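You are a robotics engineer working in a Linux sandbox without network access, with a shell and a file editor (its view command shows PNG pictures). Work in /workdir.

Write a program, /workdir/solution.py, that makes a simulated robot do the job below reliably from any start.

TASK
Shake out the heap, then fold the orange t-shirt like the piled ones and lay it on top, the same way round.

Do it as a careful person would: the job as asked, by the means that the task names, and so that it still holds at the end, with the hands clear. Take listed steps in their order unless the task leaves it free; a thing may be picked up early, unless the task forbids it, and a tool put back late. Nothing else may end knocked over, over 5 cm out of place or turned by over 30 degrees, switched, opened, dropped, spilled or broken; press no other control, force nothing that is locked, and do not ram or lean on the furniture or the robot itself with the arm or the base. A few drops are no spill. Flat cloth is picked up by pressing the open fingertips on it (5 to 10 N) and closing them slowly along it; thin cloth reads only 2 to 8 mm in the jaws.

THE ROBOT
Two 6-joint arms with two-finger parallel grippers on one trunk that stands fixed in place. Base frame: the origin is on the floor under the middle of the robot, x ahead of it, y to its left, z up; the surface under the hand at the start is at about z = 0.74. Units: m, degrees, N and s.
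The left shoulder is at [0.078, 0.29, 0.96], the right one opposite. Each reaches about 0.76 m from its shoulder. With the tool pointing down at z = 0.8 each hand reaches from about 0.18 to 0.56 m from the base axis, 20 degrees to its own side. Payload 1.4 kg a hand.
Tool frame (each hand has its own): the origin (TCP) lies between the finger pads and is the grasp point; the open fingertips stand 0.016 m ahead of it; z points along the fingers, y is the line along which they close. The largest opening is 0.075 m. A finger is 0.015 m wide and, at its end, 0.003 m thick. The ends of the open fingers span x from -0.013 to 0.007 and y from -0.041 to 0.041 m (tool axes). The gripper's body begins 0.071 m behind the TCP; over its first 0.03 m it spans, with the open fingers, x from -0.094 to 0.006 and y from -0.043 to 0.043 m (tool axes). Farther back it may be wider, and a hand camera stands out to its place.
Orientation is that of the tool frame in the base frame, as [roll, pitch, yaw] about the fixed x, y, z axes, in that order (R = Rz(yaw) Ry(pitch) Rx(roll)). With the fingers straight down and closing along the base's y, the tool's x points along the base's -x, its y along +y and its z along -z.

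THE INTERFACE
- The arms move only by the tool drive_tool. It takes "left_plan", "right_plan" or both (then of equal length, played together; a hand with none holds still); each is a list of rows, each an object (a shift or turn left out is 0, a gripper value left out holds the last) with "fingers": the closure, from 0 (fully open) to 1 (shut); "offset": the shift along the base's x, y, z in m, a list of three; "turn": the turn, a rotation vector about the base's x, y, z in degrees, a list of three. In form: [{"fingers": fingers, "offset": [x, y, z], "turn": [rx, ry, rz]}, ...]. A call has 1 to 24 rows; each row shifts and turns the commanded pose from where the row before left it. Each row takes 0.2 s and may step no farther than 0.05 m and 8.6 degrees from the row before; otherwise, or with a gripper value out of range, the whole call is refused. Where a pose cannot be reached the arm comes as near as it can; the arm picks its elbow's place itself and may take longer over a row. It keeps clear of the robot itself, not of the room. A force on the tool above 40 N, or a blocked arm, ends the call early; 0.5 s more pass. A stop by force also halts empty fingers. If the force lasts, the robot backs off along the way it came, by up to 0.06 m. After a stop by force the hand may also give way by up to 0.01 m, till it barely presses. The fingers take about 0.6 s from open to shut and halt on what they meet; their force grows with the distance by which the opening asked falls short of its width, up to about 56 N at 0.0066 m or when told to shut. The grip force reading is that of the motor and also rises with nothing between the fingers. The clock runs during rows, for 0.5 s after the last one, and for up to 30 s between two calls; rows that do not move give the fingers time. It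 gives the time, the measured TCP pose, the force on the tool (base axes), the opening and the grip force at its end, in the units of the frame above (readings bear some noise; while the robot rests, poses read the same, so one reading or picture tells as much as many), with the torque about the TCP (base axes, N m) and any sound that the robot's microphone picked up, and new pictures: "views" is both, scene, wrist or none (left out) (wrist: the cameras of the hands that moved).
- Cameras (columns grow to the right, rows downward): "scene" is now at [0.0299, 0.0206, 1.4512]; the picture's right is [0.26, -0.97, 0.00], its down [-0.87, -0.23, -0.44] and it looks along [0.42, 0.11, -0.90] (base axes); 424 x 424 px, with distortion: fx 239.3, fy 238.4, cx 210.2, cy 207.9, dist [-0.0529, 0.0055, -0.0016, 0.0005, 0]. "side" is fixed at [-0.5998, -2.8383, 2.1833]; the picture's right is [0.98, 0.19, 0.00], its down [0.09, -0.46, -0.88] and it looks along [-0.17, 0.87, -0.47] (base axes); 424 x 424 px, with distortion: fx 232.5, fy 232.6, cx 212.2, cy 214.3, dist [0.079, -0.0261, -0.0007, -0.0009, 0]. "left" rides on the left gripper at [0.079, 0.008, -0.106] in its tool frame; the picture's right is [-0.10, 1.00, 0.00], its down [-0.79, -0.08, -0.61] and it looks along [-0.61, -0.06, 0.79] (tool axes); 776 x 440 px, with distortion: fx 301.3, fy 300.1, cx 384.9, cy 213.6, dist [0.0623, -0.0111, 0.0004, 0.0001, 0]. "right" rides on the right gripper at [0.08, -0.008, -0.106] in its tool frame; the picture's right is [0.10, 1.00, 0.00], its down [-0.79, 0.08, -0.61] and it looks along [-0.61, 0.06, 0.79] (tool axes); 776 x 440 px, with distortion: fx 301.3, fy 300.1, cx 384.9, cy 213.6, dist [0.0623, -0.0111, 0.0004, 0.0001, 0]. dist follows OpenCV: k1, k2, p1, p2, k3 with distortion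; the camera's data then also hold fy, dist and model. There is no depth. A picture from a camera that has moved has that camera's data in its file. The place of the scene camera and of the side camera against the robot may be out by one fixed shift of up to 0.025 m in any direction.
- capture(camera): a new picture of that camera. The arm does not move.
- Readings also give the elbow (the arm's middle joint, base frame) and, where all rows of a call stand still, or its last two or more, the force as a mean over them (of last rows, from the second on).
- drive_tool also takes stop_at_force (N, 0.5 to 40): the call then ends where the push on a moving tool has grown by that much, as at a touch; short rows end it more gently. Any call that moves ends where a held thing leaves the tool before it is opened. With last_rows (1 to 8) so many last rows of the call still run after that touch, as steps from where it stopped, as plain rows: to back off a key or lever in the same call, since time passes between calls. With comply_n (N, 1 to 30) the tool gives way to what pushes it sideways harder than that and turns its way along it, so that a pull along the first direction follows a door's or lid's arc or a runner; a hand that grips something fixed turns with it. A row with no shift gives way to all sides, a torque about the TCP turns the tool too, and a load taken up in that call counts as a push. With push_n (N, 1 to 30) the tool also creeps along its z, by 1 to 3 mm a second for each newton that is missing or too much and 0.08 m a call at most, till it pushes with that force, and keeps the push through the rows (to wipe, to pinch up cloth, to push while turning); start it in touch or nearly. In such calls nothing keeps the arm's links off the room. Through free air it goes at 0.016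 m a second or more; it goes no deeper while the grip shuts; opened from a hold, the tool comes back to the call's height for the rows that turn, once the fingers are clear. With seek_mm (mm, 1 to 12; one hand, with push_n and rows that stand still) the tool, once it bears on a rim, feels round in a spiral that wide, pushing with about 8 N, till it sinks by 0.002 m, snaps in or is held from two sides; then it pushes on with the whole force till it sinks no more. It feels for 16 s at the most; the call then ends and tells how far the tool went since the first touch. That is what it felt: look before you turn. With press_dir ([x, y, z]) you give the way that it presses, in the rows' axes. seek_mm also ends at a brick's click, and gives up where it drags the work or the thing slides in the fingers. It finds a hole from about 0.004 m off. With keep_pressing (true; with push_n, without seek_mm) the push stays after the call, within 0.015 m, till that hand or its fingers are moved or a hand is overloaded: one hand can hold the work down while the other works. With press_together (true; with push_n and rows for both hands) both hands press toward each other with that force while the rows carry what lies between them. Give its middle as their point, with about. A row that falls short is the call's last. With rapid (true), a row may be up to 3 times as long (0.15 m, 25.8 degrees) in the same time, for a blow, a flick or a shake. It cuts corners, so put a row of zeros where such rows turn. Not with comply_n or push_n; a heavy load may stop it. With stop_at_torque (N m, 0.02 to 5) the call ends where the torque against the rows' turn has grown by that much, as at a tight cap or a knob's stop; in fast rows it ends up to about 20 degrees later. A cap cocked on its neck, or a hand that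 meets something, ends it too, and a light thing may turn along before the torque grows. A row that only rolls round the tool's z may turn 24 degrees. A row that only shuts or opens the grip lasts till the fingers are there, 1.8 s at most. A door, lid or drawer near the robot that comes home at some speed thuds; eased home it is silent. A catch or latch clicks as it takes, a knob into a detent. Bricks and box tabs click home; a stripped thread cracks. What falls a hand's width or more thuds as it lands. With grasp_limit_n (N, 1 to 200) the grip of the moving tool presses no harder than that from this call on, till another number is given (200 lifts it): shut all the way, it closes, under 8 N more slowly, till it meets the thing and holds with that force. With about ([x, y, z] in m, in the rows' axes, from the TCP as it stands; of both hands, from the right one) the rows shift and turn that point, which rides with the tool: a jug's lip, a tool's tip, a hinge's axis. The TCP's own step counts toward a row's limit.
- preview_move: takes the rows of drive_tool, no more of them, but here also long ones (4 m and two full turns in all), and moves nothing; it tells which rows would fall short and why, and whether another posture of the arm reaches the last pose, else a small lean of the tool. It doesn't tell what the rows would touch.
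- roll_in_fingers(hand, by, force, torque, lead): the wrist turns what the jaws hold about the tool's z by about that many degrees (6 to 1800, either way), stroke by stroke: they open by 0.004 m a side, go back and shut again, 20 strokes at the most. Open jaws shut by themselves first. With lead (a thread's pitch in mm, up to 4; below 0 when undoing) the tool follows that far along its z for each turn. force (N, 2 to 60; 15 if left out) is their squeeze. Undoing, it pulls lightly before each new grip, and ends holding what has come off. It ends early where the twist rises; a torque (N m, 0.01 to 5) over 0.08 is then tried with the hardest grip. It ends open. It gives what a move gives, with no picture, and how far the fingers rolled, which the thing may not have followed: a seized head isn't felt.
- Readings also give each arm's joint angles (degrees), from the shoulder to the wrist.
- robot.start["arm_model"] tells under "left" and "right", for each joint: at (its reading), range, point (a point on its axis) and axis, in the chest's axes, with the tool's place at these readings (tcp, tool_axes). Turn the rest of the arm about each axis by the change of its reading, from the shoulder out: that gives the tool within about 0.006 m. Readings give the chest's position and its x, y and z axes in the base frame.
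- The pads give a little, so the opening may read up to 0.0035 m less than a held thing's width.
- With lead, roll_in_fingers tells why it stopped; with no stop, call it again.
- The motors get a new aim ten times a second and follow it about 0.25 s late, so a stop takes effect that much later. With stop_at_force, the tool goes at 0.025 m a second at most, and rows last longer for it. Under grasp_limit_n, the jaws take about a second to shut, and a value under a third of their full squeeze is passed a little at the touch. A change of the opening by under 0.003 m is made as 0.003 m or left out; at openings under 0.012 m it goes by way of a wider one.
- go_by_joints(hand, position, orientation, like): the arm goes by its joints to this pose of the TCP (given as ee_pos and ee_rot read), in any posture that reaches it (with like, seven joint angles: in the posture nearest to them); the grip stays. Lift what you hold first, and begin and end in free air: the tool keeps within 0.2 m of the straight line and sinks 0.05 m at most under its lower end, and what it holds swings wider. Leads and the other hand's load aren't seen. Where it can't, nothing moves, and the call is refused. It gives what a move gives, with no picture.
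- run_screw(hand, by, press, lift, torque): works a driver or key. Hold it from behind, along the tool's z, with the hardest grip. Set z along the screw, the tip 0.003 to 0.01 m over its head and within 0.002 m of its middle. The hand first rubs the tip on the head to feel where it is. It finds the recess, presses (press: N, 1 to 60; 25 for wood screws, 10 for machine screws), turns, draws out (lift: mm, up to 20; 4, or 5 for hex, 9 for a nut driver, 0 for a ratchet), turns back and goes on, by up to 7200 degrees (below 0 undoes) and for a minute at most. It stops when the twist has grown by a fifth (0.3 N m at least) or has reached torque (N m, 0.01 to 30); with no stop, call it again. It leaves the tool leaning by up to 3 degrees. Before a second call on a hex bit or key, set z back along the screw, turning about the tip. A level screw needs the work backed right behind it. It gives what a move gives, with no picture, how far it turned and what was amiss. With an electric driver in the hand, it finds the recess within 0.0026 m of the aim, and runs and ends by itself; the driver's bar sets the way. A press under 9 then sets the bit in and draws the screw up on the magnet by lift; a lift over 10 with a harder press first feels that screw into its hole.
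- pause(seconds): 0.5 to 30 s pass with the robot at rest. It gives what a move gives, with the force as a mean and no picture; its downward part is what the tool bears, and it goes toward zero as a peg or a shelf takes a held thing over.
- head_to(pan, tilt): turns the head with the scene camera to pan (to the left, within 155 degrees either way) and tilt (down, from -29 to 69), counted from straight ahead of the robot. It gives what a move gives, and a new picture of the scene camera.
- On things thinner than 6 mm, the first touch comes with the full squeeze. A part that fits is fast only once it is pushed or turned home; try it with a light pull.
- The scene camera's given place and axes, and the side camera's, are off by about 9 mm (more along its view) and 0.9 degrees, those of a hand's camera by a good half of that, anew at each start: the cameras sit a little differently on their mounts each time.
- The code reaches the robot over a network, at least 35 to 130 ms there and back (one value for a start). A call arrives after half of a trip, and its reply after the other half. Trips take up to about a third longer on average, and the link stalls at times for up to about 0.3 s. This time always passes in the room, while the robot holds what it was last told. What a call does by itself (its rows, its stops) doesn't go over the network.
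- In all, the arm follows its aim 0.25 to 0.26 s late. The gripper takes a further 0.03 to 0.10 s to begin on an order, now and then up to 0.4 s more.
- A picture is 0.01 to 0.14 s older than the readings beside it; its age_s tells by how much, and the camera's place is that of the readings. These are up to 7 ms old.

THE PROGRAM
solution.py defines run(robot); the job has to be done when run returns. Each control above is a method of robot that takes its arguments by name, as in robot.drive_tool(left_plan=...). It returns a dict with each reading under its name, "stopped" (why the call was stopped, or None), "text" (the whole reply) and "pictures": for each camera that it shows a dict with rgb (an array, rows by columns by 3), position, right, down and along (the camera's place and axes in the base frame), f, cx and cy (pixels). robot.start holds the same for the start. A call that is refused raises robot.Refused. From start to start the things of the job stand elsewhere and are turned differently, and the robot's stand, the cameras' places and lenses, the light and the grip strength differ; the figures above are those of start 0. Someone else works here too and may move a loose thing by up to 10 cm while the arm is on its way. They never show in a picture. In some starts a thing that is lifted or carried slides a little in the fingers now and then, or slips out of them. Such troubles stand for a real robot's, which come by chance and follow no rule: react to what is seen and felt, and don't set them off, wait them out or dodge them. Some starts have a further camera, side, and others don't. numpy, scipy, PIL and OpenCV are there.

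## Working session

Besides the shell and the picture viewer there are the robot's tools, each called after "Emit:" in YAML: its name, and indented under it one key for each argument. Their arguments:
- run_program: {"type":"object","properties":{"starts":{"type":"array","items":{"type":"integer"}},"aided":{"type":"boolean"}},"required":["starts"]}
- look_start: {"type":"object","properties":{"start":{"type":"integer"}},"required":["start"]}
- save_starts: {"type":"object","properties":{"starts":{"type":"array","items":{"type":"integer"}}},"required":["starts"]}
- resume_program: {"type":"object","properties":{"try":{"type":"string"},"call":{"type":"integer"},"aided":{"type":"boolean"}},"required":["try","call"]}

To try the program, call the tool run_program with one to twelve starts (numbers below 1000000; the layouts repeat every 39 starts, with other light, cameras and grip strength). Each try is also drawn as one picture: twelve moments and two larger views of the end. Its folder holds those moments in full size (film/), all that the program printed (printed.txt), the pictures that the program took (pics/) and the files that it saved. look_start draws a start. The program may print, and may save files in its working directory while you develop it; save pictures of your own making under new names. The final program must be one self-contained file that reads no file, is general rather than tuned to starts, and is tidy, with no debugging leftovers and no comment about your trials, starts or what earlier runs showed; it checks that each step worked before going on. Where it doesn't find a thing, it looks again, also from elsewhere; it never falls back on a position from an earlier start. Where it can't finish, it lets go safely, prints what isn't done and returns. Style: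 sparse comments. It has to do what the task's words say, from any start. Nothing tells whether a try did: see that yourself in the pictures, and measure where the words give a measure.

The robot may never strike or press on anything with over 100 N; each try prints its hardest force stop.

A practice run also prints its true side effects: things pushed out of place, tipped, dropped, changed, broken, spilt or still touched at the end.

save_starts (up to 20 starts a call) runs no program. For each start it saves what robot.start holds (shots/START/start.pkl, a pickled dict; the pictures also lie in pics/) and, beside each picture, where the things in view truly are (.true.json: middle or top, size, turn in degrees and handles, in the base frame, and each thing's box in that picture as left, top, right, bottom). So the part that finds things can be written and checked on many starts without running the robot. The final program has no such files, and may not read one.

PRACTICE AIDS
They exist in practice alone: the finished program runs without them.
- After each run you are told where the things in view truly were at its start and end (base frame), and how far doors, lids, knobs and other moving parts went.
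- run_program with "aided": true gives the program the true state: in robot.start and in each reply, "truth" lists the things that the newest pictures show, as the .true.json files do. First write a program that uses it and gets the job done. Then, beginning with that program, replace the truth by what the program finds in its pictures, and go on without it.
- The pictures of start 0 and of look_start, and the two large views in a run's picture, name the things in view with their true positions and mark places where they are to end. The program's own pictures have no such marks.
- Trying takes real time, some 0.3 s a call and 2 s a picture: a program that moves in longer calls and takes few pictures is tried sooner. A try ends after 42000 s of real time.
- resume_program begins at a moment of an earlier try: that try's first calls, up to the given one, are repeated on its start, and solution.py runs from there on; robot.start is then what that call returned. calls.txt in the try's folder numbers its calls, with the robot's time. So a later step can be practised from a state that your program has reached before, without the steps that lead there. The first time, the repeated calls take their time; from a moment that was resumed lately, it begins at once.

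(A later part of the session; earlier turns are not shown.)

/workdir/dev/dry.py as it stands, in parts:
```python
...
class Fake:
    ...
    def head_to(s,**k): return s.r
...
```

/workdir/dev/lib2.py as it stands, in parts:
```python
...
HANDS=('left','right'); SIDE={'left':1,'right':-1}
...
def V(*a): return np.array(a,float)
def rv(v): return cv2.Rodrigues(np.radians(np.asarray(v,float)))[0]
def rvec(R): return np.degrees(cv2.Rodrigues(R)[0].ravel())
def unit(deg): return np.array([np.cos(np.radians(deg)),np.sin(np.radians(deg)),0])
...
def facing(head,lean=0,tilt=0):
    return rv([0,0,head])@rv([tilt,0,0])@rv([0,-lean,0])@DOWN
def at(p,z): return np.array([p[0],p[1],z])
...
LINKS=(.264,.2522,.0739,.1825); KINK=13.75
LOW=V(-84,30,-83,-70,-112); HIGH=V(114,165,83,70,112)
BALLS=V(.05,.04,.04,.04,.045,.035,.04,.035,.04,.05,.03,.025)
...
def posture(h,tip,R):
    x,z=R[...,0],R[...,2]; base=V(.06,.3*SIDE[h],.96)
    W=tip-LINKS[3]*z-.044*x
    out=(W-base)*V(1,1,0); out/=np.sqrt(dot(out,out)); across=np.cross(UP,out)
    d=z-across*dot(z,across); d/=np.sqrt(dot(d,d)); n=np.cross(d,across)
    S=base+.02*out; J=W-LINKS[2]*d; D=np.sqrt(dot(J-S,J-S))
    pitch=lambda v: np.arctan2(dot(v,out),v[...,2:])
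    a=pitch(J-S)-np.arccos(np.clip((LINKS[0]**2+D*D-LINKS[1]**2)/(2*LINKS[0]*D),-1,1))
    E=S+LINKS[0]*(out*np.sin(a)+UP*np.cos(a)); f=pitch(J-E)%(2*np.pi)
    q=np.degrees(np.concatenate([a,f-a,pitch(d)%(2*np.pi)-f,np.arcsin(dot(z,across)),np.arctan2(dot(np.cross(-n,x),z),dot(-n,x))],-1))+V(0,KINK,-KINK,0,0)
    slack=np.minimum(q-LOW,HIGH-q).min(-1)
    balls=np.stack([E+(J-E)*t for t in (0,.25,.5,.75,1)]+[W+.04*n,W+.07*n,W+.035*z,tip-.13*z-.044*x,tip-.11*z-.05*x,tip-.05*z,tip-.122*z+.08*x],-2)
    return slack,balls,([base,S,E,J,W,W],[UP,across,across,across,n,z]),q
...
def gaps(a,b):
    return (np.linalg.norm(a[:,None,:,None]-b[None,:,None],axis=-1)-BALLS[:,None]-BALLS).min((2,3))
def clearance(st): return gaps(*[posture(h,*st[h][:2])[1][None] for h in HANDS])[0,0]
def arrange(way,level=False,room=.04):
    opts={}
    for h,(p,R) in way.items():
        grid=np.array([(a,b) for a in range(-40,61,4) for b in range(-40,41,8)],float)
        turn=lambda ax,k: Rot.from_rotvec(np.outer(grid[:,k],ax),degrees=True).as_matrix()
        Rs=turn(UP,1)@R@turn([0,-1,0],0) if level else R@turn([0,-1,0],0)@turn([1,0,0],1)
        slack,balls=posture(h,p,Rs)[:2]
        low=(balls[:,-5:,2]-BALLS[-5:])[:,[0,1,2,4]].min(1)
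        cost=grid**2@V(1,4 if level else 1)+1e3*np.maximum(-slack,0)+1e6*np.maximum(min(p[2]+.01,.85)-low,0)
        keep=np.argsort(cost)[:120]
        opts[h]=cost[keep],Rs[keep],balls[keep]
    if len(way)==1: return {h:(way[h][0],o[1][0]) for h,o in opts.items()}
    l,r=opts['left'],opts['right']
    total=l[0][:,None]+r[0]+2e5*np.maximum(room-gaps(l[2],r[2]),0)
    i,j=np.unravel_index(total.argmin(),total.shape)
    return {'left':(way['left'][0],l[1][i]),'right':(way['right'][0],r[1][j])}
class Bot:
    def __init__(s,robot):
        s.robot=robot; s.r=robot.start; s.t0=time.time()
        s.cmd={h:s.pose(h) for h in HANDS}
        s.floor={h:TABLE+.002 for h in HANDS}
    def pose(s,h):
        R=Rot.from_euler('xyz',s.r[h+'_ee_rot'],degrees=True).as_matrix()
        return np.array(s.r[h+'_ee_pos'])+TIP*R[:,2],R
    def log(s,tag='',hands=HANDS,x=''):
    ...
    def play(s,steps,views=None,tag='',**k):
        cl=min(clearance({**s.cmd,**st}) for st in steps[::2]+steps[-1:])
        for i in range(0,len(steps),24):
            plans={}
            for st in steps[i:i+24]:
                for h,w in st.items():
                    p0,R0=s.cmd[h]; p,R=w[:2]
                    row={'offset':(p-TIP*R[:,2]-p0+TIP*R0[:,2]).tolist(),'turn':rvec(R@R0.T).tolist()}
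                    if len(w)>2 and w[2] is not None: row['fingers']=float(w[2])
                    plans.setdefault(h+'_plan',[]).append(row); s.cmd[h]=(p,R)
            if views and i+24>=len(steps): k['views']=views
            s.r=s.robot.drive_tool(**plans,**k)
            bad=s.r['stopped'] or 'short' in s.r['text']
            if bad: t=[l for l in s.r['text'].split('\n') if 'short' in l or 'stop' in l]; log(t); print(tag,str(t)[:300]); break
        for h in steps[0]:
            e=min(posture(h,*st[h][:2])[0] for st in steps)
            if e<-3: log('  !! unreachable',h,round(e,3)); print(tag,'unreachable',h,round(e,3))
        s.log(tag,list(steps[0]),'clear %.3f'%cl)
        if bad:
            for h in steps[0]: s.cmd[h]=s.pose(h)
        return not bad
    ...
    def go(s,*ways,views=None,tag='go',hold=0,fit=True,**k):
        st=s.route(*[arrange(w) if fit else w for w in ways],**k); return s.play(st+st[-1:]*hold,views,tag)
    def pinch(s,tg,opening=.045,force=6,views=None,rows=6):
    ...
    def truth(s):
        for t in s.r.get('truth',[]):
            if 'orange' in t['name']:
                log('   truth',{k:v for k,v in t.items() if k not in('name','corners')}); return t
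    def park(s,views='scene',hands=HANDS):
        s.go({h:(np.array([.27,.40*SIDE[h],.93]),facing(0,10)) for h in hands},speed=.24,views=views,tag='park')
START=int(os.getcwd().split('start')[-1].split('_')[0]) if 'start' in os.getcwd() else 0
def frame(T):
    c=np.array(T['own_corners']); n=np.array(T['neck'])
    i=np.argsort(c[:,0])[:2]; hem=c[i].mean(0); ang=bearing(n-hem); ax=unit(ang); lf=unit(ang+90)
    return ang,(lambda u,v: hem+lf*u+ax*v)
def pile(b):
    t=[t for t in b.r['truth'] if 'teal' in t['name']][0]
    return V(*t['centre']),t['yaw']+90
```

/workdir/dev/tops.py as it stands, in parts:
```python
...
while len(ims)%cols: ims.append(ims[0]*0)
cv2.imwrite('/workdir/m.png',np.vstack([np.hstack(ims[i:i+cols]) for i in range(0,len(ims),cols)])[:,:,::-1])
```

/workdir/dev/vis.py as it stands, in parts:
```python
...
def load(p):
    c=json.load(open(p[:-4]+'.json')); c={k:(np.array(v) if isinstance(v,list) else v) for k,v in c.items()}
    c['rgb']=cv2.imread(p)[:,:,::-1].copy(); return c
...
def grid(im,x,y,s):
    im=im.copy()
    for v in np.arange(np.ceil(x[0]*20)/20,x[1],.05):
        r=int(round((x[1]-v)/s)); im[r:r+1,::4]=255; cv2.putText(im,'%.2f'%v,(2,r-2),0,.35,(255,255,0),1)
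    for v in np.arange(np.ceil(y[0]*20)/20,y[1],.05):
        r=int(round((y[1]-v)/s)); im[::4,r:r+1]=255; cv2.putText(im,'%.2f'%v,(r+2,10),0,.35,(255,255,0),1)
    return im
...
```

Emit:
run_program:
  starts: [0,39,78,4,43,82]
  aided: true

```text
start 0: the program ran to its end; ended at 56 s after 25 calls; force stops 0; side effects: none; picture: runs/013_start0/film.png
truly, at the start (base frame, m): orange baby t-shirt middle [0.484, 0.076, 0.742], its own corners (two of the hem, then the upper outer ends) [[0.283, 0.18, 0.742], [0.325, -0.085, 0.744], [0.602, -0.117, 0.743], [0.538, 0.296, 0.743]], the middle of its top edge [0.643, 0.1, 0.742], 100% lying open; folded teal t-shirt middle [0.426, -0.403, 0.794], turned -96.0 degrees; folded blue t-shirt middle [0.429, -0.406, 0.774], turned -96.0 degrees; folded cream t-shirt middle [0.426, -0.41, 0.754], turned -97.0 degrees; clothes tray middle [0.428, -0.403, 0.746], turned -96.0 degrees
truly, at the end (base frame, m): orange baby t-shirt middle [0.43, -0.4, 0.815], its own corners (two of the hem, then the upper outer ends) [[0.519, -0.365, 0.81], [0.48, -0.471, 0.812], [0.491, -0.451, 0.809], [0.504, -0.368, 0.815]], the middle of its top edge [0.516, -0.413, 0.806], 34% lying open; folded teal t-shirt middle [0.426, -0.403, 0.794], turned -96.0 degrees; folded blue t-shirt middle [0.429, -0.406, 0.774], turned -96.0 degrees; folded cream t-shirt middle [0.426, -0.41, 0.754], turned -97.0 degrees; clothes tray middle [0.428, -0.403, 0.746], turned -96.0 degrees
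lay2 ["right hand out of reach, approached as far as the arm can: row 8 (row 8: the arm would meet the robot's body; short by 0.006 m and 1.0 degrees)"]

start 39: the program ran to its end; ended at 55 s after 25 calls; force stops 0; side effects: none; picture: runs/013_start39/film.png
truly, at the start (base frame, m): orange baby t-shirt middle [0.484, 0.076, 0.742], its own corners (two of the hem, then the upper outer ends) [[0.283, 0.18, 0.742], [0.325, -0.085, 0.744], [0.602, -0.117, 0.743], [0.538, 0.296, 0.743]], the middle of its top edge [0.643, 0.1, 0.742], 100% lying open; folded teal t-shirt middle [0.426, -0.403, 0.794], turned -96.0 degrees; folded blue t-shirt middle [0.429, -0.406, 0.774], turned -96.0 degrees; folded cream t-shirt middle [0.426, -0.41, 0.754], turned -97.0 degrees; clothes tray middle [0.428, -0.403, 0.746], turned -96.0 degrees
truly, at the end (base frame, m): orange baby t-shirt middle [0.471, -0.316, 0.792], its own corners (two of the hem, then the upper outer ends) [[0.502, -0.289, 0.756], [0.432, -0.322, 0.773], [0.543, -0.347, 0.745], [0.509, -0.327, 0.789]], the middle of its top edge [0.538, -0.334, 0.766], 22% lying open; folded teal t-shirt middle [0.426, -0.403, 0.794], turned -96.0 degrees; folded blue t-shirt middle [0.429, -0.406, 0.774], turned -96.0 degrees; folded cream t-shirt middle [0.426, -0.41, 0.754], turned -97.0 degrees; clothes tray middle [0.428, -0.403, 0.746], turned -96.0 degrees

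start 78: the program ran to its end; ended at 56 s after 26 calls; force stops 0; side effects: none; picture: runs/013_start78/film.png
truly, at the start (base frame, m): orange baby t-shirt middle [0.484, 0.076, 0.742], its own corners (two of the hem, then the upper outer ends) [[0.283, 0.18, 0.742], [0.325, -0.085, 0.744], [0.602, -0.117, 0.743], [0.538, 0.296, 0.743]], the middle of its top edge [0.643, 0.1, 0.742], 100% lying open; folded teal t-shirt middle [0.426, -0.403, 0.794], turned -96.0 degrees; folded blue t-shirt middle [0.429, -0.406, 0.774], turned -96.0 degrees; folded cream t-shirt middle [0.426, -0.41, 0.754], turned -97.0 degrees; clothes tray middle [0.428, -0.403, 0.746], turned -96.0 degrees
truly, at the end (base frame, m): orange baby t-shirt middle [0.435, -0.4, 0.814], its own corners (two of the hem, then the upper outer ends) [[0.523, -0.347, 0.809], [0.485, -0.483, 0.813], [0.494, -0.436, 0.811], [0.506, -0.375, 0.811]], the middle of its top edge [0.526, -0.41, 0.803], 36% lying open; folded teal t-shirt middle [0.426, -0.403, 0.794], turned -96.0 degrees; folded blue t-shirt middle [0.429, -0.406, 0.774], turned -96.0 degrees; folded cream t-shirt middle [0.426, -0.41, 0.754], turned -97.0 degrees; clothes tray middle [0.428, -0.403, 0.746], turned -96.0 degrees
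lay2 ["right hand out of reach, approached as far as the arm can: row 8 (row 8: the arm would meet the robot's body; short by 0.004 m and 1.0 degrees)"]

start 4: the program ran to its end; ended at 57 s after 25 calls; force stops 0; side effects: none; picture: runs/013_start4/film.png
truly, at the start (base frame, m): orange baby t-shirt middle [0.443, 0.145, 0.742], its own corners (two of the hem, then the upper outer ends) [[0.223, 0.199, 0.742], [0.327, -0.049, 0.744], [0.604, -0.015, 0.743], [0.444, 0.371, 0.743]], the middle of its top edge [0.592, 0.206, 0.742], 100% lying open; folded teal t-shirt middle [0.42, -0.256, 0.794], turned -77.0 degrees; folded blue t-shirt middle [0.424, -0.249, 0.774], turned -77.0 degrees; folded cream t-shirt middle [0.422, -0.252, 0.754], turned -78.0 degrees; clothes tray middle [0.421, -0.255, 0.746], turned -77.0 degrees
truly, at the end (base frame, m): orange baby t-shirt middle [0.424, -0.264, 0.817], its own corners (two of the hem, then the upper outer ends) [[0.488, -0.196, 0.812], [0.496, -0.311, 0.809], [0.5, -0.271, 0.806], [0.471, -0.235, 0.826]], the middle of its top edge [0.517, -0.255, 0.802], 34% lying open; folded teal t-shirt middle [0.42, -0.256, 0.794], turned -77.0 degrees
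lay2 ["right hand out of reach, approached as far as the arm can: row 8 (row 8: the arm would meet the robot's body; short by 0.013 m and 1.0 degrees)"]

start 43: the program ran to its end; ended at 56 s after 25 calls; force stops 0; side effects: none; picture: runs/013_start43/film.png
truly, at the start (base frame, m): orange baby t-shirt middle [0.443, 0.144, 0.742], its own corners (two of the hem, then the upper outer ends) [[0.224, 0.199, 0.742], [0.327, -0.049, 0.744], [0.604, -0.015, 0.743], [0.444, 0.371, 0.743]], the middle of its top edge [0.592, 0.206, 0.742], 100% lying open; folded teal t-shirt middle [0.42, -0.256, 0.794], turned -77.0 degrees; folded blue t-shirt middle [0.424, -0.249, 0.774], turned -77.0 degrees; folded cream t-shirt middle [0.422, -0.252, 0.754], turned -78.0 degrees; clothes tray middle [0.421, -0.255, 0.746], turned -77.0 degrees
truly, at the end (base frame, m): orange baby t-shirt middle [0.44, -0.175, 0.803], its own corners (two of the hem, then the upper outer ends) [[0.464, -0.124, 0.759], [0.399, -0.169, 0.753], [0.525, -0.158, 0.746], [0.472, -0.161, 0.816]], the middle of its top edge [0.507, -0.135, 0.779], 22% lying open; folded teal t-shirt middle [0.42, -0.256, 0.794], turned -77.0 degrees
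lay2 ["right hand out of reach, approached as far as the arm can: row 8 (row 8: the arm would meet the robot's body; short by 0.013 m and 1.0 degrees)"]
lift ['stopped in row 4 (right hand): the held thing left the tool; the commanded pose is now the measured one']
lift stopped in row 4 (right hand): the held thing left the tool; the commanded pose is now the measured one

start 82: the program ran to its end; ended at 61 s after 26 calls; force stops 0; side effects: none; picture: runs/013_start82/film.png
truly, at the start (base frame, m): orange baby t-shirt middle [0.443, 0.145, 0.742], its own corners (two of the hem, then the upper outer ends) [[0.223, 0.199, 0.742], [0.327, -0.049, 0.744], [0.604, -0.015, 0.743], [0.444, 0.371, 0.743]], the middle of its top edge [0.592, 0.206, 0.742], 100% lying open; folded teal t-shirt middle [0.42, -0.256, 0.794], turned -77.0 degrees; folded blue t-shirt middle [0.424, -0.249, 0.774], turned -77.0 degrees; folded cream t-shirt middle [0.422, -0.252, 0.754], turned -78.0 degrees; clothes tray middle [0.421, -0.255, 0.746], turned -77.0 degrees; pizza box right side middle [0.434, 0.202, 0.571], turned to 0.0 degrees (shut 90.0, open 0.0)
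truly, at the end (base frame, m): orange baby t-shirt middle [0.42, -0.26, 0.813], its own corners (two of the hem, then the upper outer ends) [[0.484, -0.176, 0.811], [0.472, -0.339, 0.757], [0.506, -0.294, 0.805], [0.468, -0.197, 0.817]], the middle of its top edge [0.513, -0.252, 0.803], 35% lying open; pizza box right side middle [0.434, 0.202, 0.571], turned to 0.0 degrees (shut 90.0, open 0.0); folded teal t-shirt middle [0.418, -0.257, 0.794], turned -79.0 degrees
truly, parts that move: pizza box right side turns from 90 (shut) to 0 (open) degrees: 0 at the start, 0 to 0 on the way, 0 at the end
lay2 ["right hand out of reach, approached as far as the arm can: row 8 (row 8: the arm would meet the robot's body; short by 0.014 m and 1.0 degrees)"]
```

```bash
cd /workdir; cat > dev/seq.py <<'E'
import sys,glob,cv2,numpy as np
# seq.py cam idx,idx,.. x0,y0,x1,y1 scale dirs
cam=sys.argv[1]; idx=eval(sys.argv[2]+','); x0,y0,x1,y1=eval(sys.argv[3]); sc=float(sys.argv[4]); rows=[]
for d in sys.argv[5:]:
    fs=sorted(glob.glob(d+f'/pics/*_{cam}.png')); r=[]
    for i in idx:
        f=fs[max(min(i,len(fs)-1),-len(fs))]; im=cv2.resize(cv2.imread(f)[y0:y1,x0:x1],None,fx=sc,fy=sc,interpolation=cv2.INTER_CUBIC if sc>1 else cv2.INTER_AREA)
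        cv2.putText(im,d.split('start')[-1]+':'+f.split('/')[-1][:3],(2,12),0,.4,(0,255,255),1); r.append(im)
    rows.append(np.hstack(r))
cv2.imwrite('/workdir/m.png',np.vstack(rows))
E
python3 dev/seq.py scene -7,-6,-5,-4,-3,-2,-1 90,70,340,270 1 runs/013_start{0,39,78,4,43,82}
```

```text
(no output)
```

View /workdir/m.png

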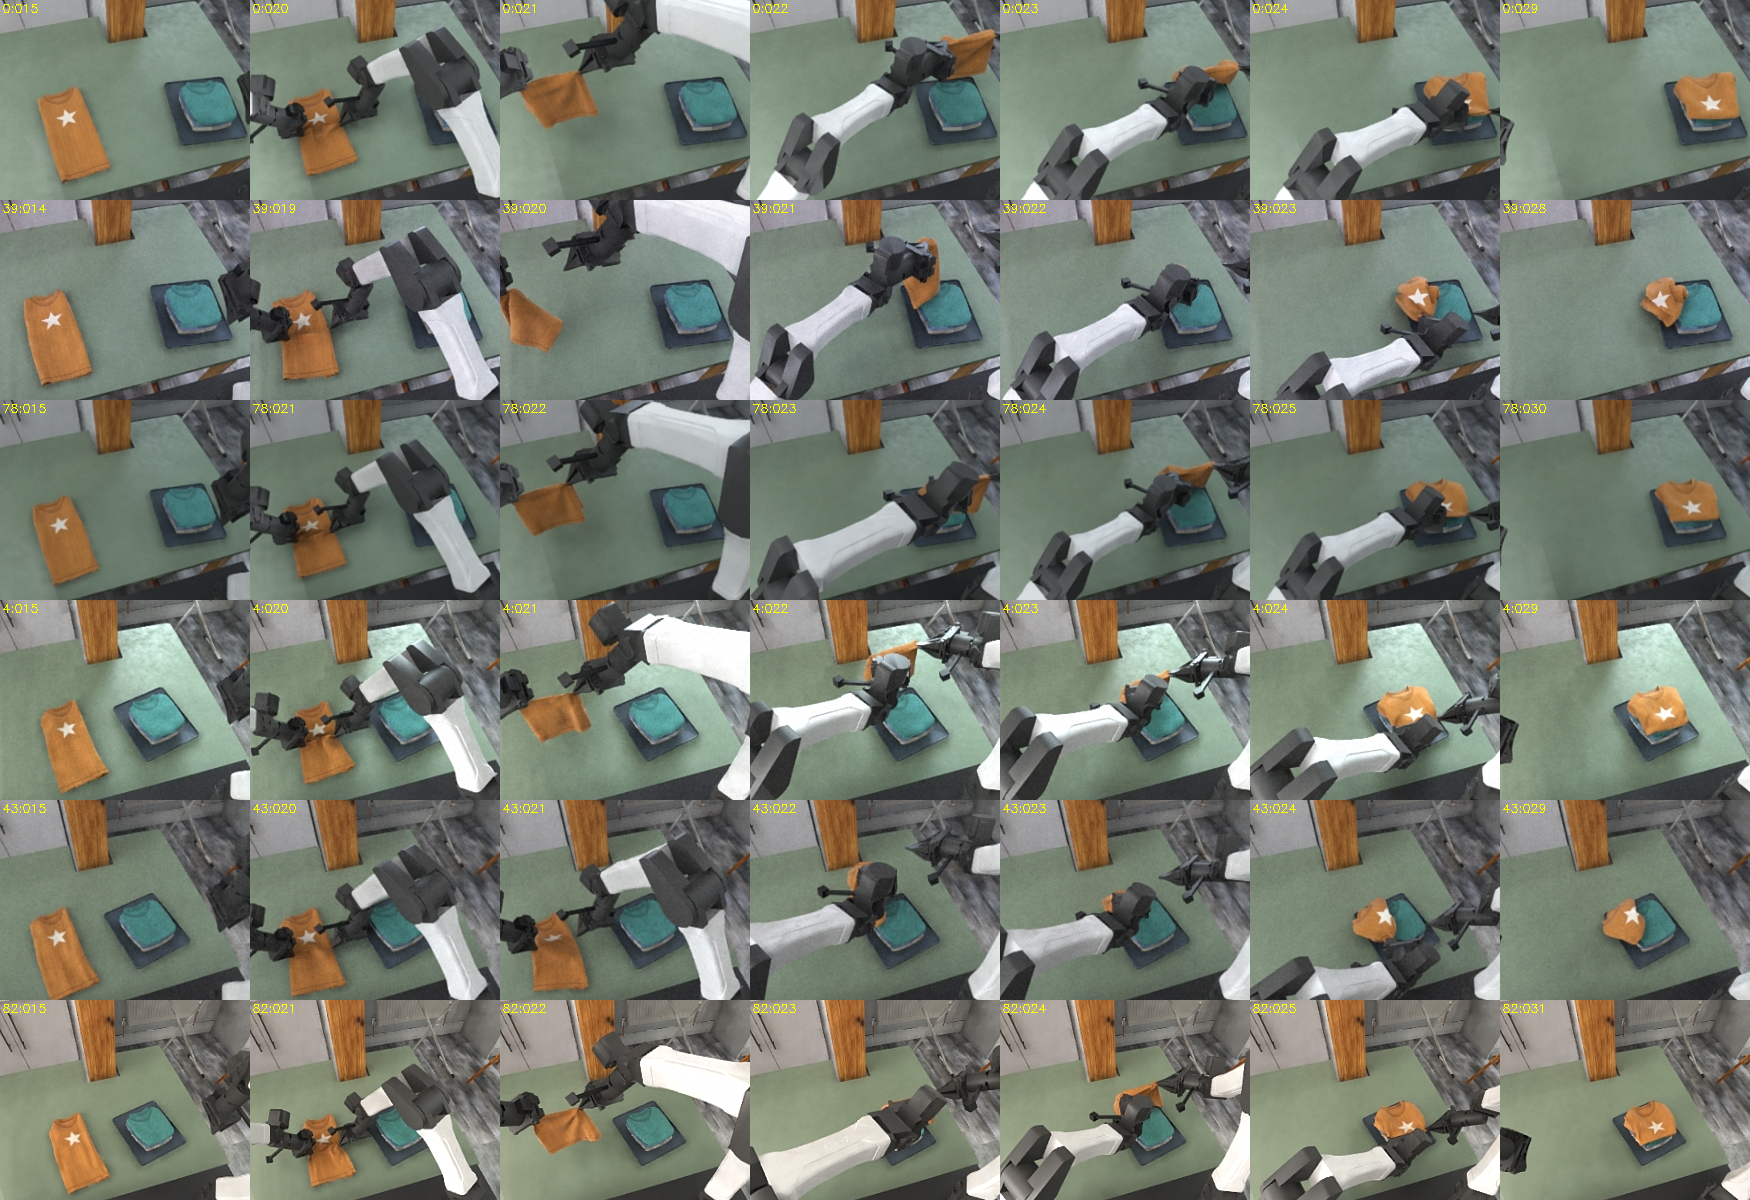

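```bash
cd /workdir; for s in 0 39 43 82; do echo == $s; grep -v truth runs/013_start$s/log.txt | awk '/^park/{f=1} f' | grep -A2 -E '^(press|close|lift|lay2)' | cut -c1-140 | grep -v '^--'; done
```

```text
== 0
press    t=32.7 real=213 clear 0.046 
     l [0.448 0.119 0.747] z [ 0.09 -0.58 -0.81] err [19. -3. 25.] [-4. -3.  0.] F [-4.24, 2.18, 13.58] gap 0.0449 0.1
     r [ 0.454 -0.01   0.742] z [-0.08  0.41 -0.91] err [ 5.  8. 28.] [ 4. -1.  1.] F [-2.25, -1.86, 8.64] gap 0.0452 0.0
close    t=34.8 real=245 clear 0.051 
     l [0.453 0.116 0.748] z [ 0.1  -0.59 -0.8 ] err [24. -6. 25.] [-4. -5.  0.] F [-2.0, 1.7, 11.1] gap 0.0062 19.0
     r [ 0.46  -0.007  0.742] z [-0.06  0.42 -0.9 ] err [11. 11. 28.] [ 5. -2.  1.] F [-2.2, -2.0, 7.5] gap 0.0051 16.3
lift     t=37.9 real=285 clear 0.046 
     l [0.448 0.123 1.002] z [ 0.41 -0.53 -0.74] err [ 3.  6. -8.] [-1.  1.  0.] F [4.3, -0.7, 2.6] gap 0.0043 56.0
     r [ 0.456 -0.011  1.004] z [ 0.29  0.48 -0.83] err [-7. -2. -6.] [0. 2. 1.] F [5.7, 2.8, 1.6] gap 0.0047 16.1
lay2     t=47.2 real=421 clear 0.066 
     l [ 0.374 -0.331  0.833] z [ 0.32 -0.74 -0.6 ] err [11.  1.  5.] [-3. -2.  1.] F [0.4, 0.6, -0.9] gap 0.0039 56.3
     r [ 0.347 -0.461  0.83 ] z [ 0.62  0.37 -0.69] err [-3. -2.  2.] [ 0. -0.  1.] F [1.6, 0.4, 0.8] gap 0.0047 13.4
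== 39
press    t=31.6 real=194 clear 0.058 
     l [0.442 0.115 0.748] z [ 0.07 -0.56 -0.83] err [12. -6. 26.] [-2. -2.  0.] F [-2.9, 1.63, 11.06] gap 0.035 0.1
     r [ 0.457 -0.027  0.741] z [-0.08  0.39 -0.92] err [ 6.  4. 27.] [ 2. -1. -0.] F [-4.31, -2.79, 8.52] gap 0.0353 0.6
close    t=34.5 real=238 clear 0.063 
     l [0.448 0.111 0.749] z [ 0.09 -0.57 -0.82] err [ 19. -10.  26.] [-3. -4. -0.] F [-2.2, 1.5, 9.9] gap 0.0039 56.1
     r [ 0.457 -0.027  0.741] z [-0.08  0.39 -0.92] err [ 6.  3. 27.] [ 2. -1. -0.] F [-1.9, -2.1, 6.9] gap 0.0 40.0
lift     t=37.5 real=285 clear 0.057 
     l [0.442 0.117 1.003] z [ 0.4  -0.52 -0.76] err [-3.  0. -7.] [0. 2. 1.] F [2.9, -0.7, -0.2] gap 0.0036 56.0
     r [ 0.466 -0.025  1.009] z [ 0.32  0.47 -0.82] err [ 1. -2. -1.] [ 0.  0. -1.] F [6.6, 0.5, 2.1] gap 0.0 39.6
lay2     t=46.9 real=418 clear 0.050 
     l [ 0.368 -0.325  0.833] z [ 0.65 -0.58 -0.48] err [5. 1. 5.] [-0. -1.  0.] F [3.7, -7.5, -1.0] gap 0.0034 56.3
     r [ 0.351 -0.466  0.831] z [ 0.72  0.29 -0.64] err [ 2. -0.  3.] [ 0. -1.  0.] F [0.8, -2.7, -1.5] gap 0.0 40.9
== 43
press    t=33.4 real=217 clear 0.058 
     l [0.406 0.124 0.746] z [ 0.08 -0.57 -0.82] err [ 15. -10.  20.] [-3. -3.  0.] F [-4.49, 1.97, 13.15] gap 0.035 0.0
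     r [ 0.414 -0.014  0.744] z [-0.09  0.42 -0.9 ] err [ 3.  4. 28.] [ 5. -1.  1.] F [-3.52, -4.59, 12.35] gap 0.0355 0.6
close    t=35.6 real=245 clear 0.064 
     l [0.412 0.121 0.746] z [ 0.1  -0.58 -0.81] err [ 22. -12.  20.] [-4. -4.  0.] F [-1.0, 0.7, 10.8] gap 0.0054 6.6
     r [ 0.406 -0.016  0.744] z [-0.12  0.43 -0.89] err [-5.  2. 28.] [5. 2. 1.] F [-3.3, -5.7, 13.8] gap 0.0 42.2
lift     t=38.0 real=280 clear 0.058 stopped in row 4 (right hand): the held thing left the tool; the commanded pose is now the measured one
     l [0.405 0.124 0.82 ] z [ 0.08 -0.57 -0.82] err [  -0.   -5. -190.] [-4. 25.  1.] F [0.5, 0.0, -0.3] gap 0.003 55.2
     r [ 0.416 -0.011  0.817] z [-0.09  0.44 -0.9 ] err [  -9.   -2. -193.] [-3. 26.  1.] F [-0.1, 0.0, -0.2] gap 0.0 42.5
lay2     t=46.7 real=397 clear 0.050 
     l [ 0.339 -0.202  0.833] z [ 0.8  -0.34 -0.49] err [3. 2. 5.] [ 0. -0. -0.] F [-1.3, 7.5, 1.3] gap 0.0026 55.0
     r [ 0.368 -0.337  0.828] z [ 0.58  0.51 -0.64] err [0. 3. 0.] [ 1. -0.  0.] F [2.9, -3.4, -3.1] gap 0.0 42.4
== 82
press    t=33.6 real=235 clear 0.046 
     l [0.412 0.12  0.746] z [ 0.09 -0.57 -0.81] err [ 20. -10.  21.] [-3. -4.  0.] F [-4.36, 2.33, 14.09] gap 0.0451 0.1
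     r [ 0.417 -0.003  0.746] z [-0.09  0.46 -0.89] err [ 5.  8. 30.] [ 7. -0.  1.] F [-3.62, -3.33, 11.81] gap 0.0451 0.2
press    t=34.8 real=246 clear 0.051 
     l [0.412 0.12  0.746] z [ 0.09 -0.57 -0.81] err [ 20. -10.  17.] [-3. -4.  0.] F [-3.12, 1.84, 11.29] gap 0.0451 0.1
     r [ 0.417 -0.003  0.746] z [-0.09  0.46 -0.89] err [ 5.  8. 30.] [ 7. -0.  1.] F [-2.78, -2.78, 11.22] gap 0.0451 0.6
close    t=37.0 real=276 clear 0.051 
     l [0.416 0.117 0.746] z [ 0.1  -0.58 -0.81] err [ 23. -12.  17.] [-4. -4. -0.] F [-1.8, 1.3, 8.8] gap 0.0056 12.1
     r [0.423 0.001 0.745] z [-0.07  0.47 -0.88] err [11. 13. 29.] [ 8. -2.  1.] F [-1.7, -1.5, 9.1] gap 0.0041 8.9
lift     t=40.0 real=320 clear 0.046 
     l [0.408 0.123 1.002] z [ 0.41 -0.53 -0.74] err [ 1. -1. -8.] [-1.  1.  0.] F [4.6, -1.2, 2.0] gap 0.0052 10.5
     r [ 0.421 -0.006  0.999] z [ 0.29  0.5  -0.82] err [ -4.  -4. -11.] [1. 2. 1.] F [5.3, 1.9, 2.2] gap 0.0041 7.4
lay2     t=47.7 real=428 clear 0.057 
     l [ 0.341 -0.213  0.834] z [ 0.65 -0.46 -0.61] err [ 4. -4.  6.] [-2. -1. -0.] F [0.7, 0.8, 2.5] gap 0.0048 8.3
     r [ 0.362 -0.337  0.827] z [ 0.45  0.57 -0.69] err [-4. -3. -1.] [1. 0. 2.] F [0.9, 1.0, 2.1] gap 0.0037 5.6
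```

```bash
cd /workdir; python3 - <<'E'
import sys,glob,cv2,numpy as np
sys.path.insert(0,'dev'); from vis import *
rows=[]
for s,(x,y) in ((0,(.43,-.4)),(78,(.43,-.4)),(4,(.42,-.256)),(82,(.42,-.256))):
    d=f'runs/013_start{s}/pics/'; sc=sorted(glob.glob(d+'*_scene.png')); r=sorted(glob.glob(d+'*_right.png')); l=sorted(glob.glob(d+'*_left.png'))
    X=(x-.15,x+.18);Y=(y-.16,y+.17); k=.001
    a=[grid(top(load(sc[1]),.80,X,Y,k),X,Y,k),grid(top(load(sc[-1]),.82,X,Y,k),X,Y,k)]
    a=[cv2.resize(i,(330,330)) for i in a]+[cv2.resize(load(f)['rgb'],(582,330)) for f in (r[-1],l[-1])]
    rows.append(np.hstack(a))
cv2.imwrite('m.png',np.vstack(rows)[:,:,::-1])
E
```

```text
(no output)
```

View /workdir/m.png

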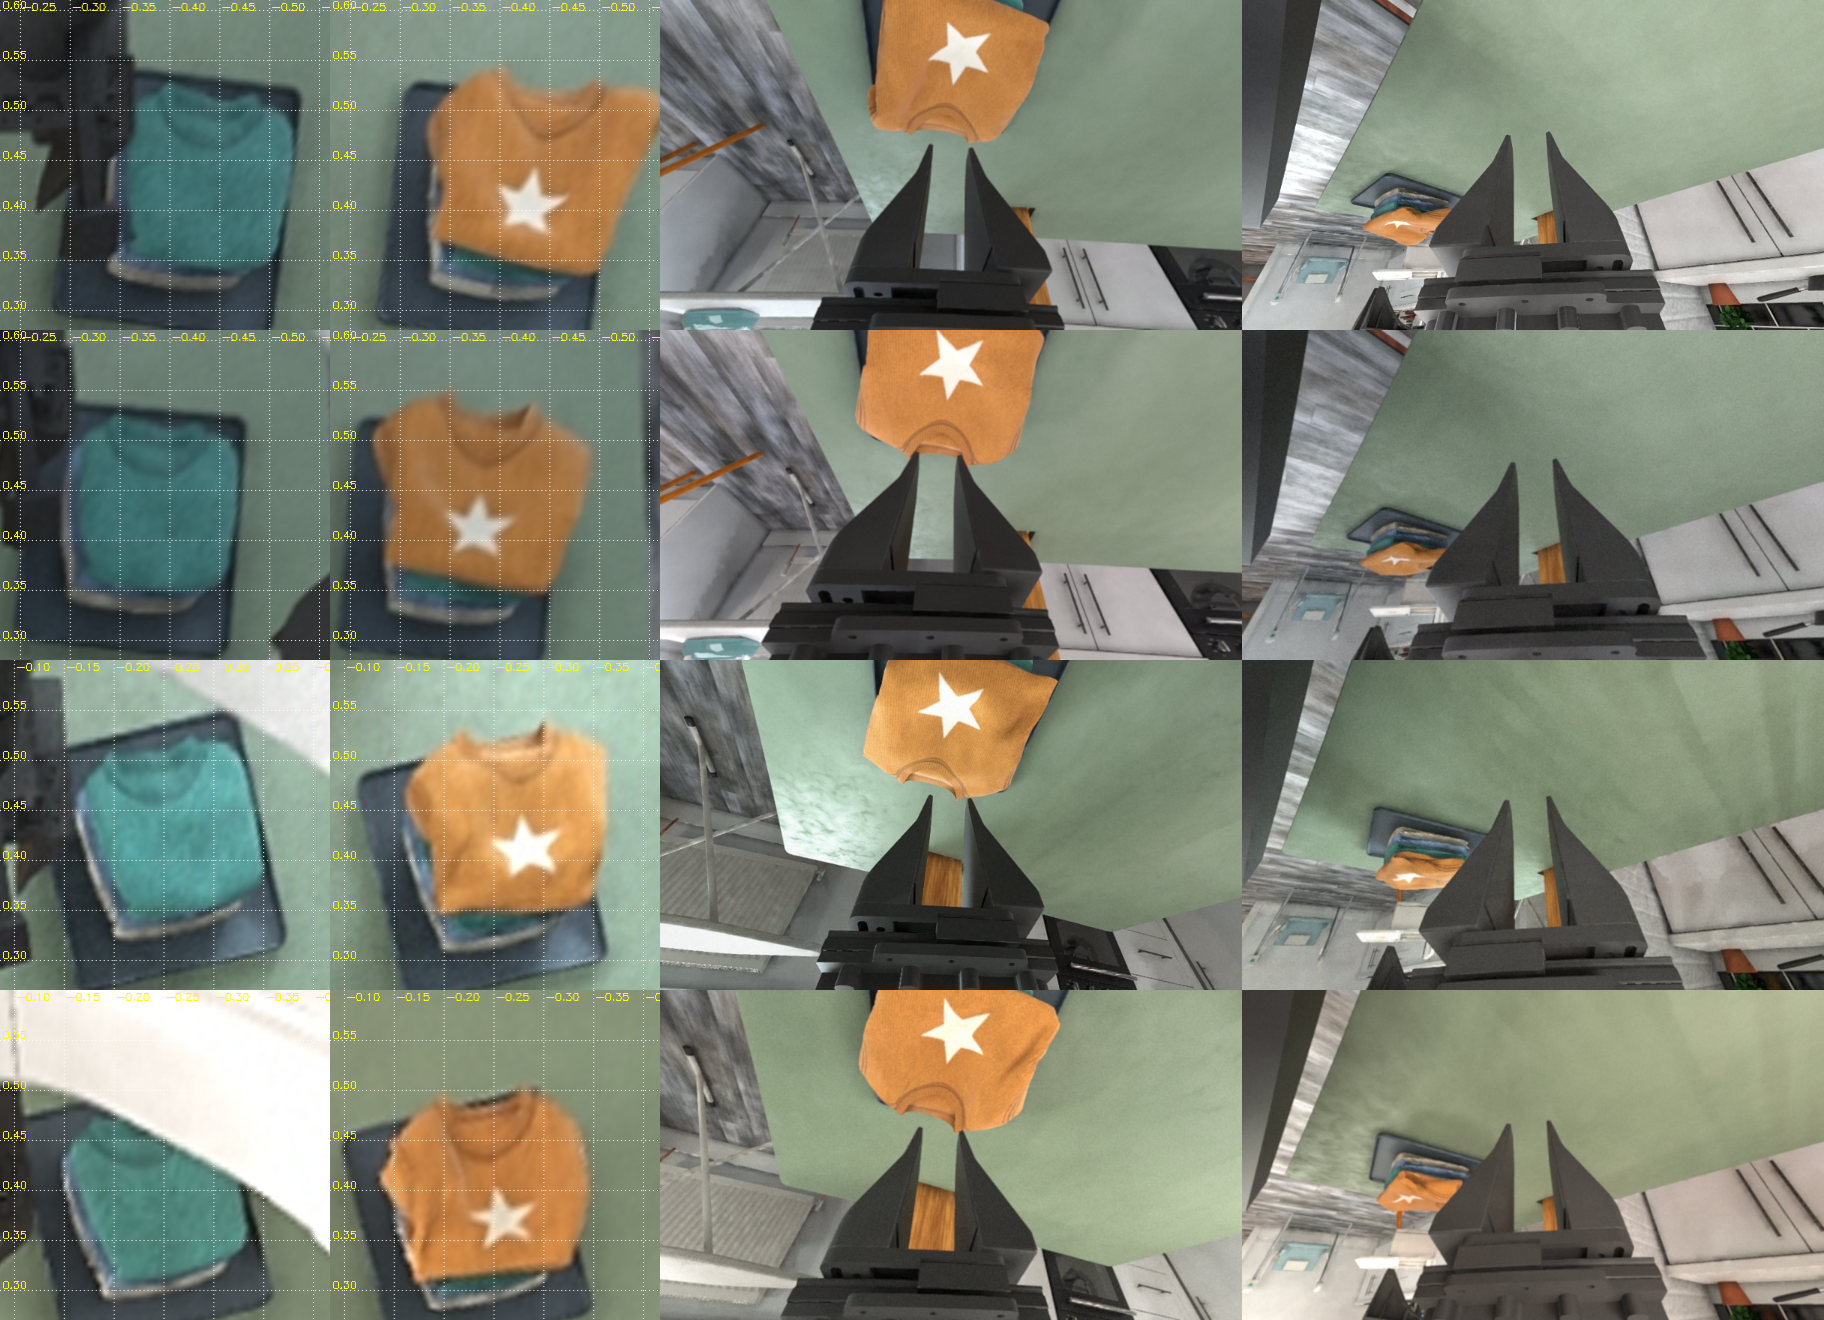

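```bash
cd /workdir; python3 - <<'E'
s=open('dev/lib2.py').read()
a=s.index('def arrange'); b=s.index("class Bot:")
s=s[:a]+'''def turns(axis,degs): return Rot.from_rotvec(np.outer(degs,axis),degrees=True).as_matrix()
GRID=np.array([(a,b,c) for a in range(-40,41,5) for b in range(-45,46,9) for c in range(-30,31,10)],float)
def options(h,p,R,level,pile=None):
    g=GRID[GRID[:,1]==0] if level else GRID
    Rs=turns(UP,g[:,2])@R@turns([0,-1,0],g[:,0])@turns([1,0,0],g[:,1])
    slack,balls=posture(h,p,Rs)[:2]
    parts=balls[:,[-4,-3,-1]]
    ground=TABLE+.005 if pile is None else np.where(np.linalg.norm(parts[...,:2]-pile[:2],axis=-1)<.14,.81,TABLE+.015)
    low=(parts[...,2]-BALLS[[-4,-3,-1]]-ground).min(1)
    cost=g**2@V(1,1,4 if level else 2)+1e3*np.maximum(-slack,0)+1e6*np.maximum(-low,0)
    keep=np.argsort(cost)[:150]
    return cost[keep],Rs[keep],balls[keep]
def arrange(way,level=False,room=.04,pile=None):
    opts={h:options(h,*w,level,pile) for h,w in way.items()}
    if len(way)==1: return {h:(way[h][0],o[1][0]) for h,o in opts.items()}
    l,r=opts['left'],opts['right']
    total=l[0][:,None]+r[0]+2e5*np.maximum(room-gaps(l[2],r[2]),0)
    i,j=np.unravel_index(total.argmin(),total.shape)
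    return {'left':(way['left'][0],l[1][i]),'right':(way['right'][0],r[1][j])}
'''+s[b:]
s=s.replace("    slack=np.minimum(q-LOW,HIGH-q).min(-1)\n","    slack=np.minimum(q-LOW,HIGH-q).min(-1)-1e3*np.maximum(D[...,0]-LINKS[0]-LINKS[1],0)\n")
open('dev/lib2.py','w').write(s)
E
cat > /tmp/k.py <<'E'
import os,json; os.chdir('/tmp'); exec(open('/workdir/dev/lib2.py').read())
def dev(a,b): return '/'.join(str(int(np.linalg.norm(rvec(a[h][1]@b[h][1].T)))) for h in HANDS)
def sl(w): return '/'.join(str(int(min(9,posture(h,*w[h])[0]))) for h in HANDS)
def show(w0,**k):
    w=arrange(w0,**k); return '%6s %6s %3d |'%(dev(w,w0),sl(w),clearance(w)*1000)
def J2(c,A,u,z,tl,tr,ll=25,lr=0):
    p=at(c+unit(A+90)*u,z)
    return {'left':(p-unit(A)*.07,facing(A,ll,-tl)),'right':(p+unit(A)*.062,facing(A,lr,tr))}
for n in range(20):
    T=json.load(open(f'/workdir/shots/{n}/pics/000_scene.true.json'))['things']; t=[t for t in T if 'teal' in t['name']][0]
    pc,pa=V(*t['centre']),t['yaw']+90
    print('%2d %.2f %.2f %3d'%(n,*pc[:2],pa),*[show(J2(pc,pa,u,.806+z,tl,10,25,lr),pile=pc) for u,z,tl,lr in((.05,.30,65,25),(-.05,.13,60,15),(.05,.015,45,5))])
for A in(-90,-70,-50):
  for c in(V(.5,.06,0),V(.46,.1,0),V(.46,0,0)):
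    print(A,c,'J2 pick',show(J2(c,A,0,.745,0,0,35,-25),level=True),'J1 lay',end=' ')
    m=c-unit(A+90)*.08
    for d,z in((.09,.92),(-.07,.76)):
        p=at(m+unit(A)*d,z)
        print(show({'left':(p+unit(A+90)*.115,facing(A-90,10)),'right':(p-unit(A+90)*.115,facing(A+90,20))}),show({'left':(p+unit(A+90)*.115,facing(A+90,0)),'right':(p-unit(A+90)*.115,facing(A+90,20))}),end='  ')
    print()
E
python3 /tmp/k.py
```

```text
 0 0.43 -0.40  -6   8/20    9/7  41 |   30/0  -19/9  69 |    0/0    4/9  41 |
 1 0.43 -0.39  27  27/32    9/4  38 |   30/4  -57/2  53 |   13/0    2/9  49 |
 2 0.42 -0.26  20   8/20    9/5  41 |    4/0    9/9  45 |    0/0    9/9  41 |
 3 0.33 -0.29  -3    8/8    9/4  45 |    0/0    9/9  47 |    0/0    9/9  41 |
 4 0.42 -0.26  13   0/18    9/1  43 |    0/0    9/9  47 |    0/0    9/9  41 |
 5 0.39 -0.36 -22    8/8    9/1  45 |    4/0    8/9  48 |    0/0    9/9  41 |
 6 0.34 -0.26   0    8/8    9/4  45 |    0/0    9/9  47 |    0/0    9/9  41 |
 7 0.39 -0.34  16  13/21    9/4  42 |    8/0    9/9  53 |    0/0    9/9  41 |
 8 0.40 -0.20  -6    8/8    9/1  45 |    0/0    9/9  47 |    0/0    9/9  41 |
 9 0.39 -0.31 -14    8/8    9/3  45 |    0/0    9/9  47 |    0/0    9/9  41 |
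10 0.37 -0.25   1    8/8    9/3  45 |    0/0    9/9  47 |    0/0    9/9  41 |
11 0.49 -0.38   9  20/28    9/9  39 |   28/9  -49/5  46 |    8/4    9/9  48 |
12 0.37 -0.18 -10    8/8    9/6  45 |    0/0    9/9  47 |    0/0    9/9  41 |
13 0.32 -0.30  27  17/12    9/4  39 |    0/0    9/9  44 |    0/0    7/9  41 |
14 0.37 -0.41  26  28/19    9/0  42 |   32/0  -45/5  64 |    8/0    0/9  55 |
15 0.38 -0.28 -21    8/8    9/6  45 |    0/0    9/9  47 |    0/0    9/9  41 |
16 0.36 -0.21 -15   0/10    9/0  48 |    0/0    9/9  47 |    0/0    9/9  41 |
17 0.32 -0.38  18  17/24    9/1  42 |   17/0    6/9  60 |    0/0    9/9  41 |
18 0.40 -0.28   9   8/10    9/0  42 |    0/0    9/9  47 |    0/0    9/9  41 |
19 0.41 -0.33 -12   0/16    9/3  51 |    0/0    9/9  47 |    0/0    9/9  41 |
-90 [0.5  0.06 0.  ] J2 pick    0/9    9/9  60 | J1 lay   43/8    0/9  41 |   30/8    9/9  46 |   46/29    0/9  37 |   13/4    9/9  45 |  
-90 [0.46 0.1  0.  ] J2 pick    0/9    9/2  60 | J1 lay  34/23    0/9  49 |  17/10    1/9  39 |   47/21    0/9  45 |    4/4    9/9  40 |  
-90 [0.46 0.   0.  ] J2 pick    0/0    9/3  60 | J1 lay   44/0    0/9  58 |   30/4    6/9  47 |   37/13    0/9  43 |    9/0    9/9  46 |  
-70 [0.5  0.06 0.  ] J2 pick    0/9    9/9  60 | J1 lay   39/0    0/9  94 |   33/0    9/9  54 |    26/4    0/9  44 |    0/0    9/9  59 |  
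-70 [0.46 0.1  0.  ] J2 pick    0/0    9/9  60 | J1 lay   29/0    5/9  58 |   20/0    7/9  53 |    29/0    0/9  55 |    0/0    9/9  65 |  
-70 [0.46 0.   0.  ] J2 pick    0/0    9/9  60 | J1 lay   30/0    5/9  84 |   30/0    5/9  57 |    24/4    1/9  49 |    0/0    9/9  65 |  
-50 [0.5  0.06 0.  ] J2 pick   0/29    9/0  63 | J1 lay   26/0    4/9  95 |   28/0    0/9  62 |    13/0    0/9  61 |    0/0    9/9  65 |  
-50 [0.46 0.1  0.  ] J2 pick   0/22   9/-1  85 | J1 lay   17/0    3/9  51 |   18/0    5/9  61 |     9/0    1/9  91 |    0/0    9/9  65 |  
-50 [0.46 0.   0.  ] J2 pick   9/14    9/0  43 | J1 lay   26/0    9/9  95 |   27/0    2/9  68 |     0/0    3/9  90 |    0/0    9/9  65 |  
```

```bash
cd /workdir; sed -i 's/def go(s,\*ways,views=None,tag=.go.,hold=0,fit=True,\*\*k):/def go(s,*ways,views=None,tag="go",hold=0,fit=True,pile=None,**k):/; s/arrange(w) if fit/arrange(w,pile=pile) if fit/' dev/lib2.py
cat > dev/e10.py <<'E'
def mid(c,A,half,beta=0,tw=0):
    Q=rv([0,0,A])@rv([0,-beta,0])
    return {'left':(c+unit(A+90)*half,Q@facing(-90+tw,15)),'right':(c-unit(A+90)*half,Q@facing(90,20))}
def J1(b,ang,P,m,A,half,v):
    tg=arrange(mid(at(P(0,v),.745),ang,half),True)
    b.go({h:(at(q,.85)+unit(ang+90)*SIDE[h]*.03,R) for h,(q,R) in tg.items()},speed=.24)
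    g=b.pinch(tg); half+=.006; c=P(0,v); ax=unit(A)
    b.go({h:(q+UP*.08,R) for h,(q,R) in g.items()},mid(at(c,.96),ang,half),speed=.18,tag='lift'); b.truth()
    hi=arrange(mid(at(c,1.0),ang,half)); lo={h:(p-UP*.045,R) for h,(p,R) in hi.items()}
    b.play([hi,lo]*3+[lo]*2,views='scene',tag='shake',rapid=True); b.truth()
    e=m+ax*.14
    b.go(*[mid(at(c+(e-c)*t,.955),ang+(A-ang)*t,half,10*t,25*t) for t in (.25,.5,.75,1)],speed=.2,rate=40,hold=1,views='scene',tag='turn'); b.truth()
    b.go(*[mid(at(m+ax*d,z),A,half,be,25) for d,z,be in ((.09,.90,10),(.02,.85,15),(-.04,.79,25),(-.075,.757,30))],speed=.13,views='scene',tag='lay'); b.truth()
    b.play([{h:(*b.cmd[h],.65) for h in HANDS}],tag='open')
    b.go({h:(p-R[:,2]*.03,R) for h,(p,R) in b.cmd.items()},{h:(p-R[:,2]*.03+UP*.07,R) for h,(p,R) in b.cmd.items()},speed=.12,tag='up')
    b.park(); T=b.truth()
    return m+ax*.085 if 'DRY' in globals() else V(*T['neck'])
def line(c,A,tl,tr,ll,lr,d=.066):
    return {'left':(c-unit(A)*d,facing(A,ll,-tl)),'right':(c+unit(A)*d,facing(A,lr,tr))}
def J2(b,neck,A,pc,pa,turn,end):
    c=neck-unit(A)*.088+unit(A+90)*.077
    tg=arrange(line(at(c,.745),A,0,0,35,-25,.062),True)
    b.go({h:(at(q,.85)-unit(A)*SIDE[h]*.03,R) for h,(q,R) in tg.items()},speed=.24)
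    g=b.pinch(tg,views='both')
    top=.806; lf=unit(pa+90); pc=pc-unit(pa)*.002
    b.go({h:(q+UP*.08-unit(A+90)*.01,R) for h,(q,R) in g.items()},line(at(c-unit(A+90)*.06,.95),A,0,0,35,-20),line(at(c-unit(A+90)*.1,1.07),A,10,10,40,-15),speed=.18,views='both',tag='lift'); b.truth()
    c=c-unit(A+90)*.1; e=pc+lf*.13
    b.go(*[line(at(c+(e-c)*t,1.09),A+(pa-A)*t,10+50*t,10,40-15*t,-15+35*t) for t in (.2,.4,.6,.8,1)],speed=.18,hold=1,views='both',tag='turn'); b.truth()
    def w(u,z,tl,lr): return line(at(pc+lf*u,top+z),pa,tl,10,25,lr)
    b.go(w(.03,.26,60,20),w(max(-.03,turn),.19,60,20),w(turn,.13,60,15),speed=.13,views='both',tag='lay1',pile=pc); b.truth()
    k=end-turn
    b.go(w(turn+k*.4,.115,55,10),w(turn+k*.75,.07,50,5),w(end,.015,45,5),speed=.11,views='both',tag='lay2',pile=pc); b.truth()
    b.play([{h:(*b.cmd[h],.65) for h in HANDS}],tag='open')
    out={h:(p-R[:,2]*.04,R) for h,(p,R) in b.cmd.items()}
    b.go(out,{h:(p+UP*.07-R[:,2]*.02,R) for h,(p,R) in out.items()},speed=.1,tag='out')
    b.go({'left':(V(.3,.2,.95),facing(-40,20)),'right':(at(pc,.97),facing(pa,15))},views='wrist')
    b.go({'right':(V(.2,-.58,.98),facing(-40,0))},views='scene'); b.truth()
def run(robot):
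    b=Bot(robot); ang,P=frame(b.truth()); pc,pa=pile(b)
    b.r=robot.head_to(pan=-10,tilt=62)
    k=START//39; A=-70
    x0=min(P(.134,0)[0],P(-.134,0)[0])
    m=V(max(.39,x0+.15),max(.02,pc[1]+.28),0)
    neck=J1(b,ang,P,m,A,*[(.11,.172),(.10,.172),(.118,.172)][k])
    J2(b,neck,A,pc,pa,*[(-.07,.058),(-.05,.058),(-.035,.058)][k])
E
cat dev/lib2.py dev/e10.py > solution.py; python3 dev/dry.py 4 19 8 12 2 9 13 5 | tr '\n' ' ' | sed 's/--/\n/g; s/unreachable//g'
```

```text
 4    min clear (0.041, 'turn') t t=49.7 
 19    min clear (0.042, 'lay2') t t=48.7 
 8    min clear (0.042, 'lay2') t t=49.3 
 12    min clear (0.041, 'lift') t t=48.7 
 2    min clear (0.04, 'lay1') t t=50.5 
 9    min clear (0.042, 'lay2') t t=49.5 
 13    min clear (0.037, 'lay1') t t=49.5 
 5    min clear (0.04, 'turn') t t=48.1 
```

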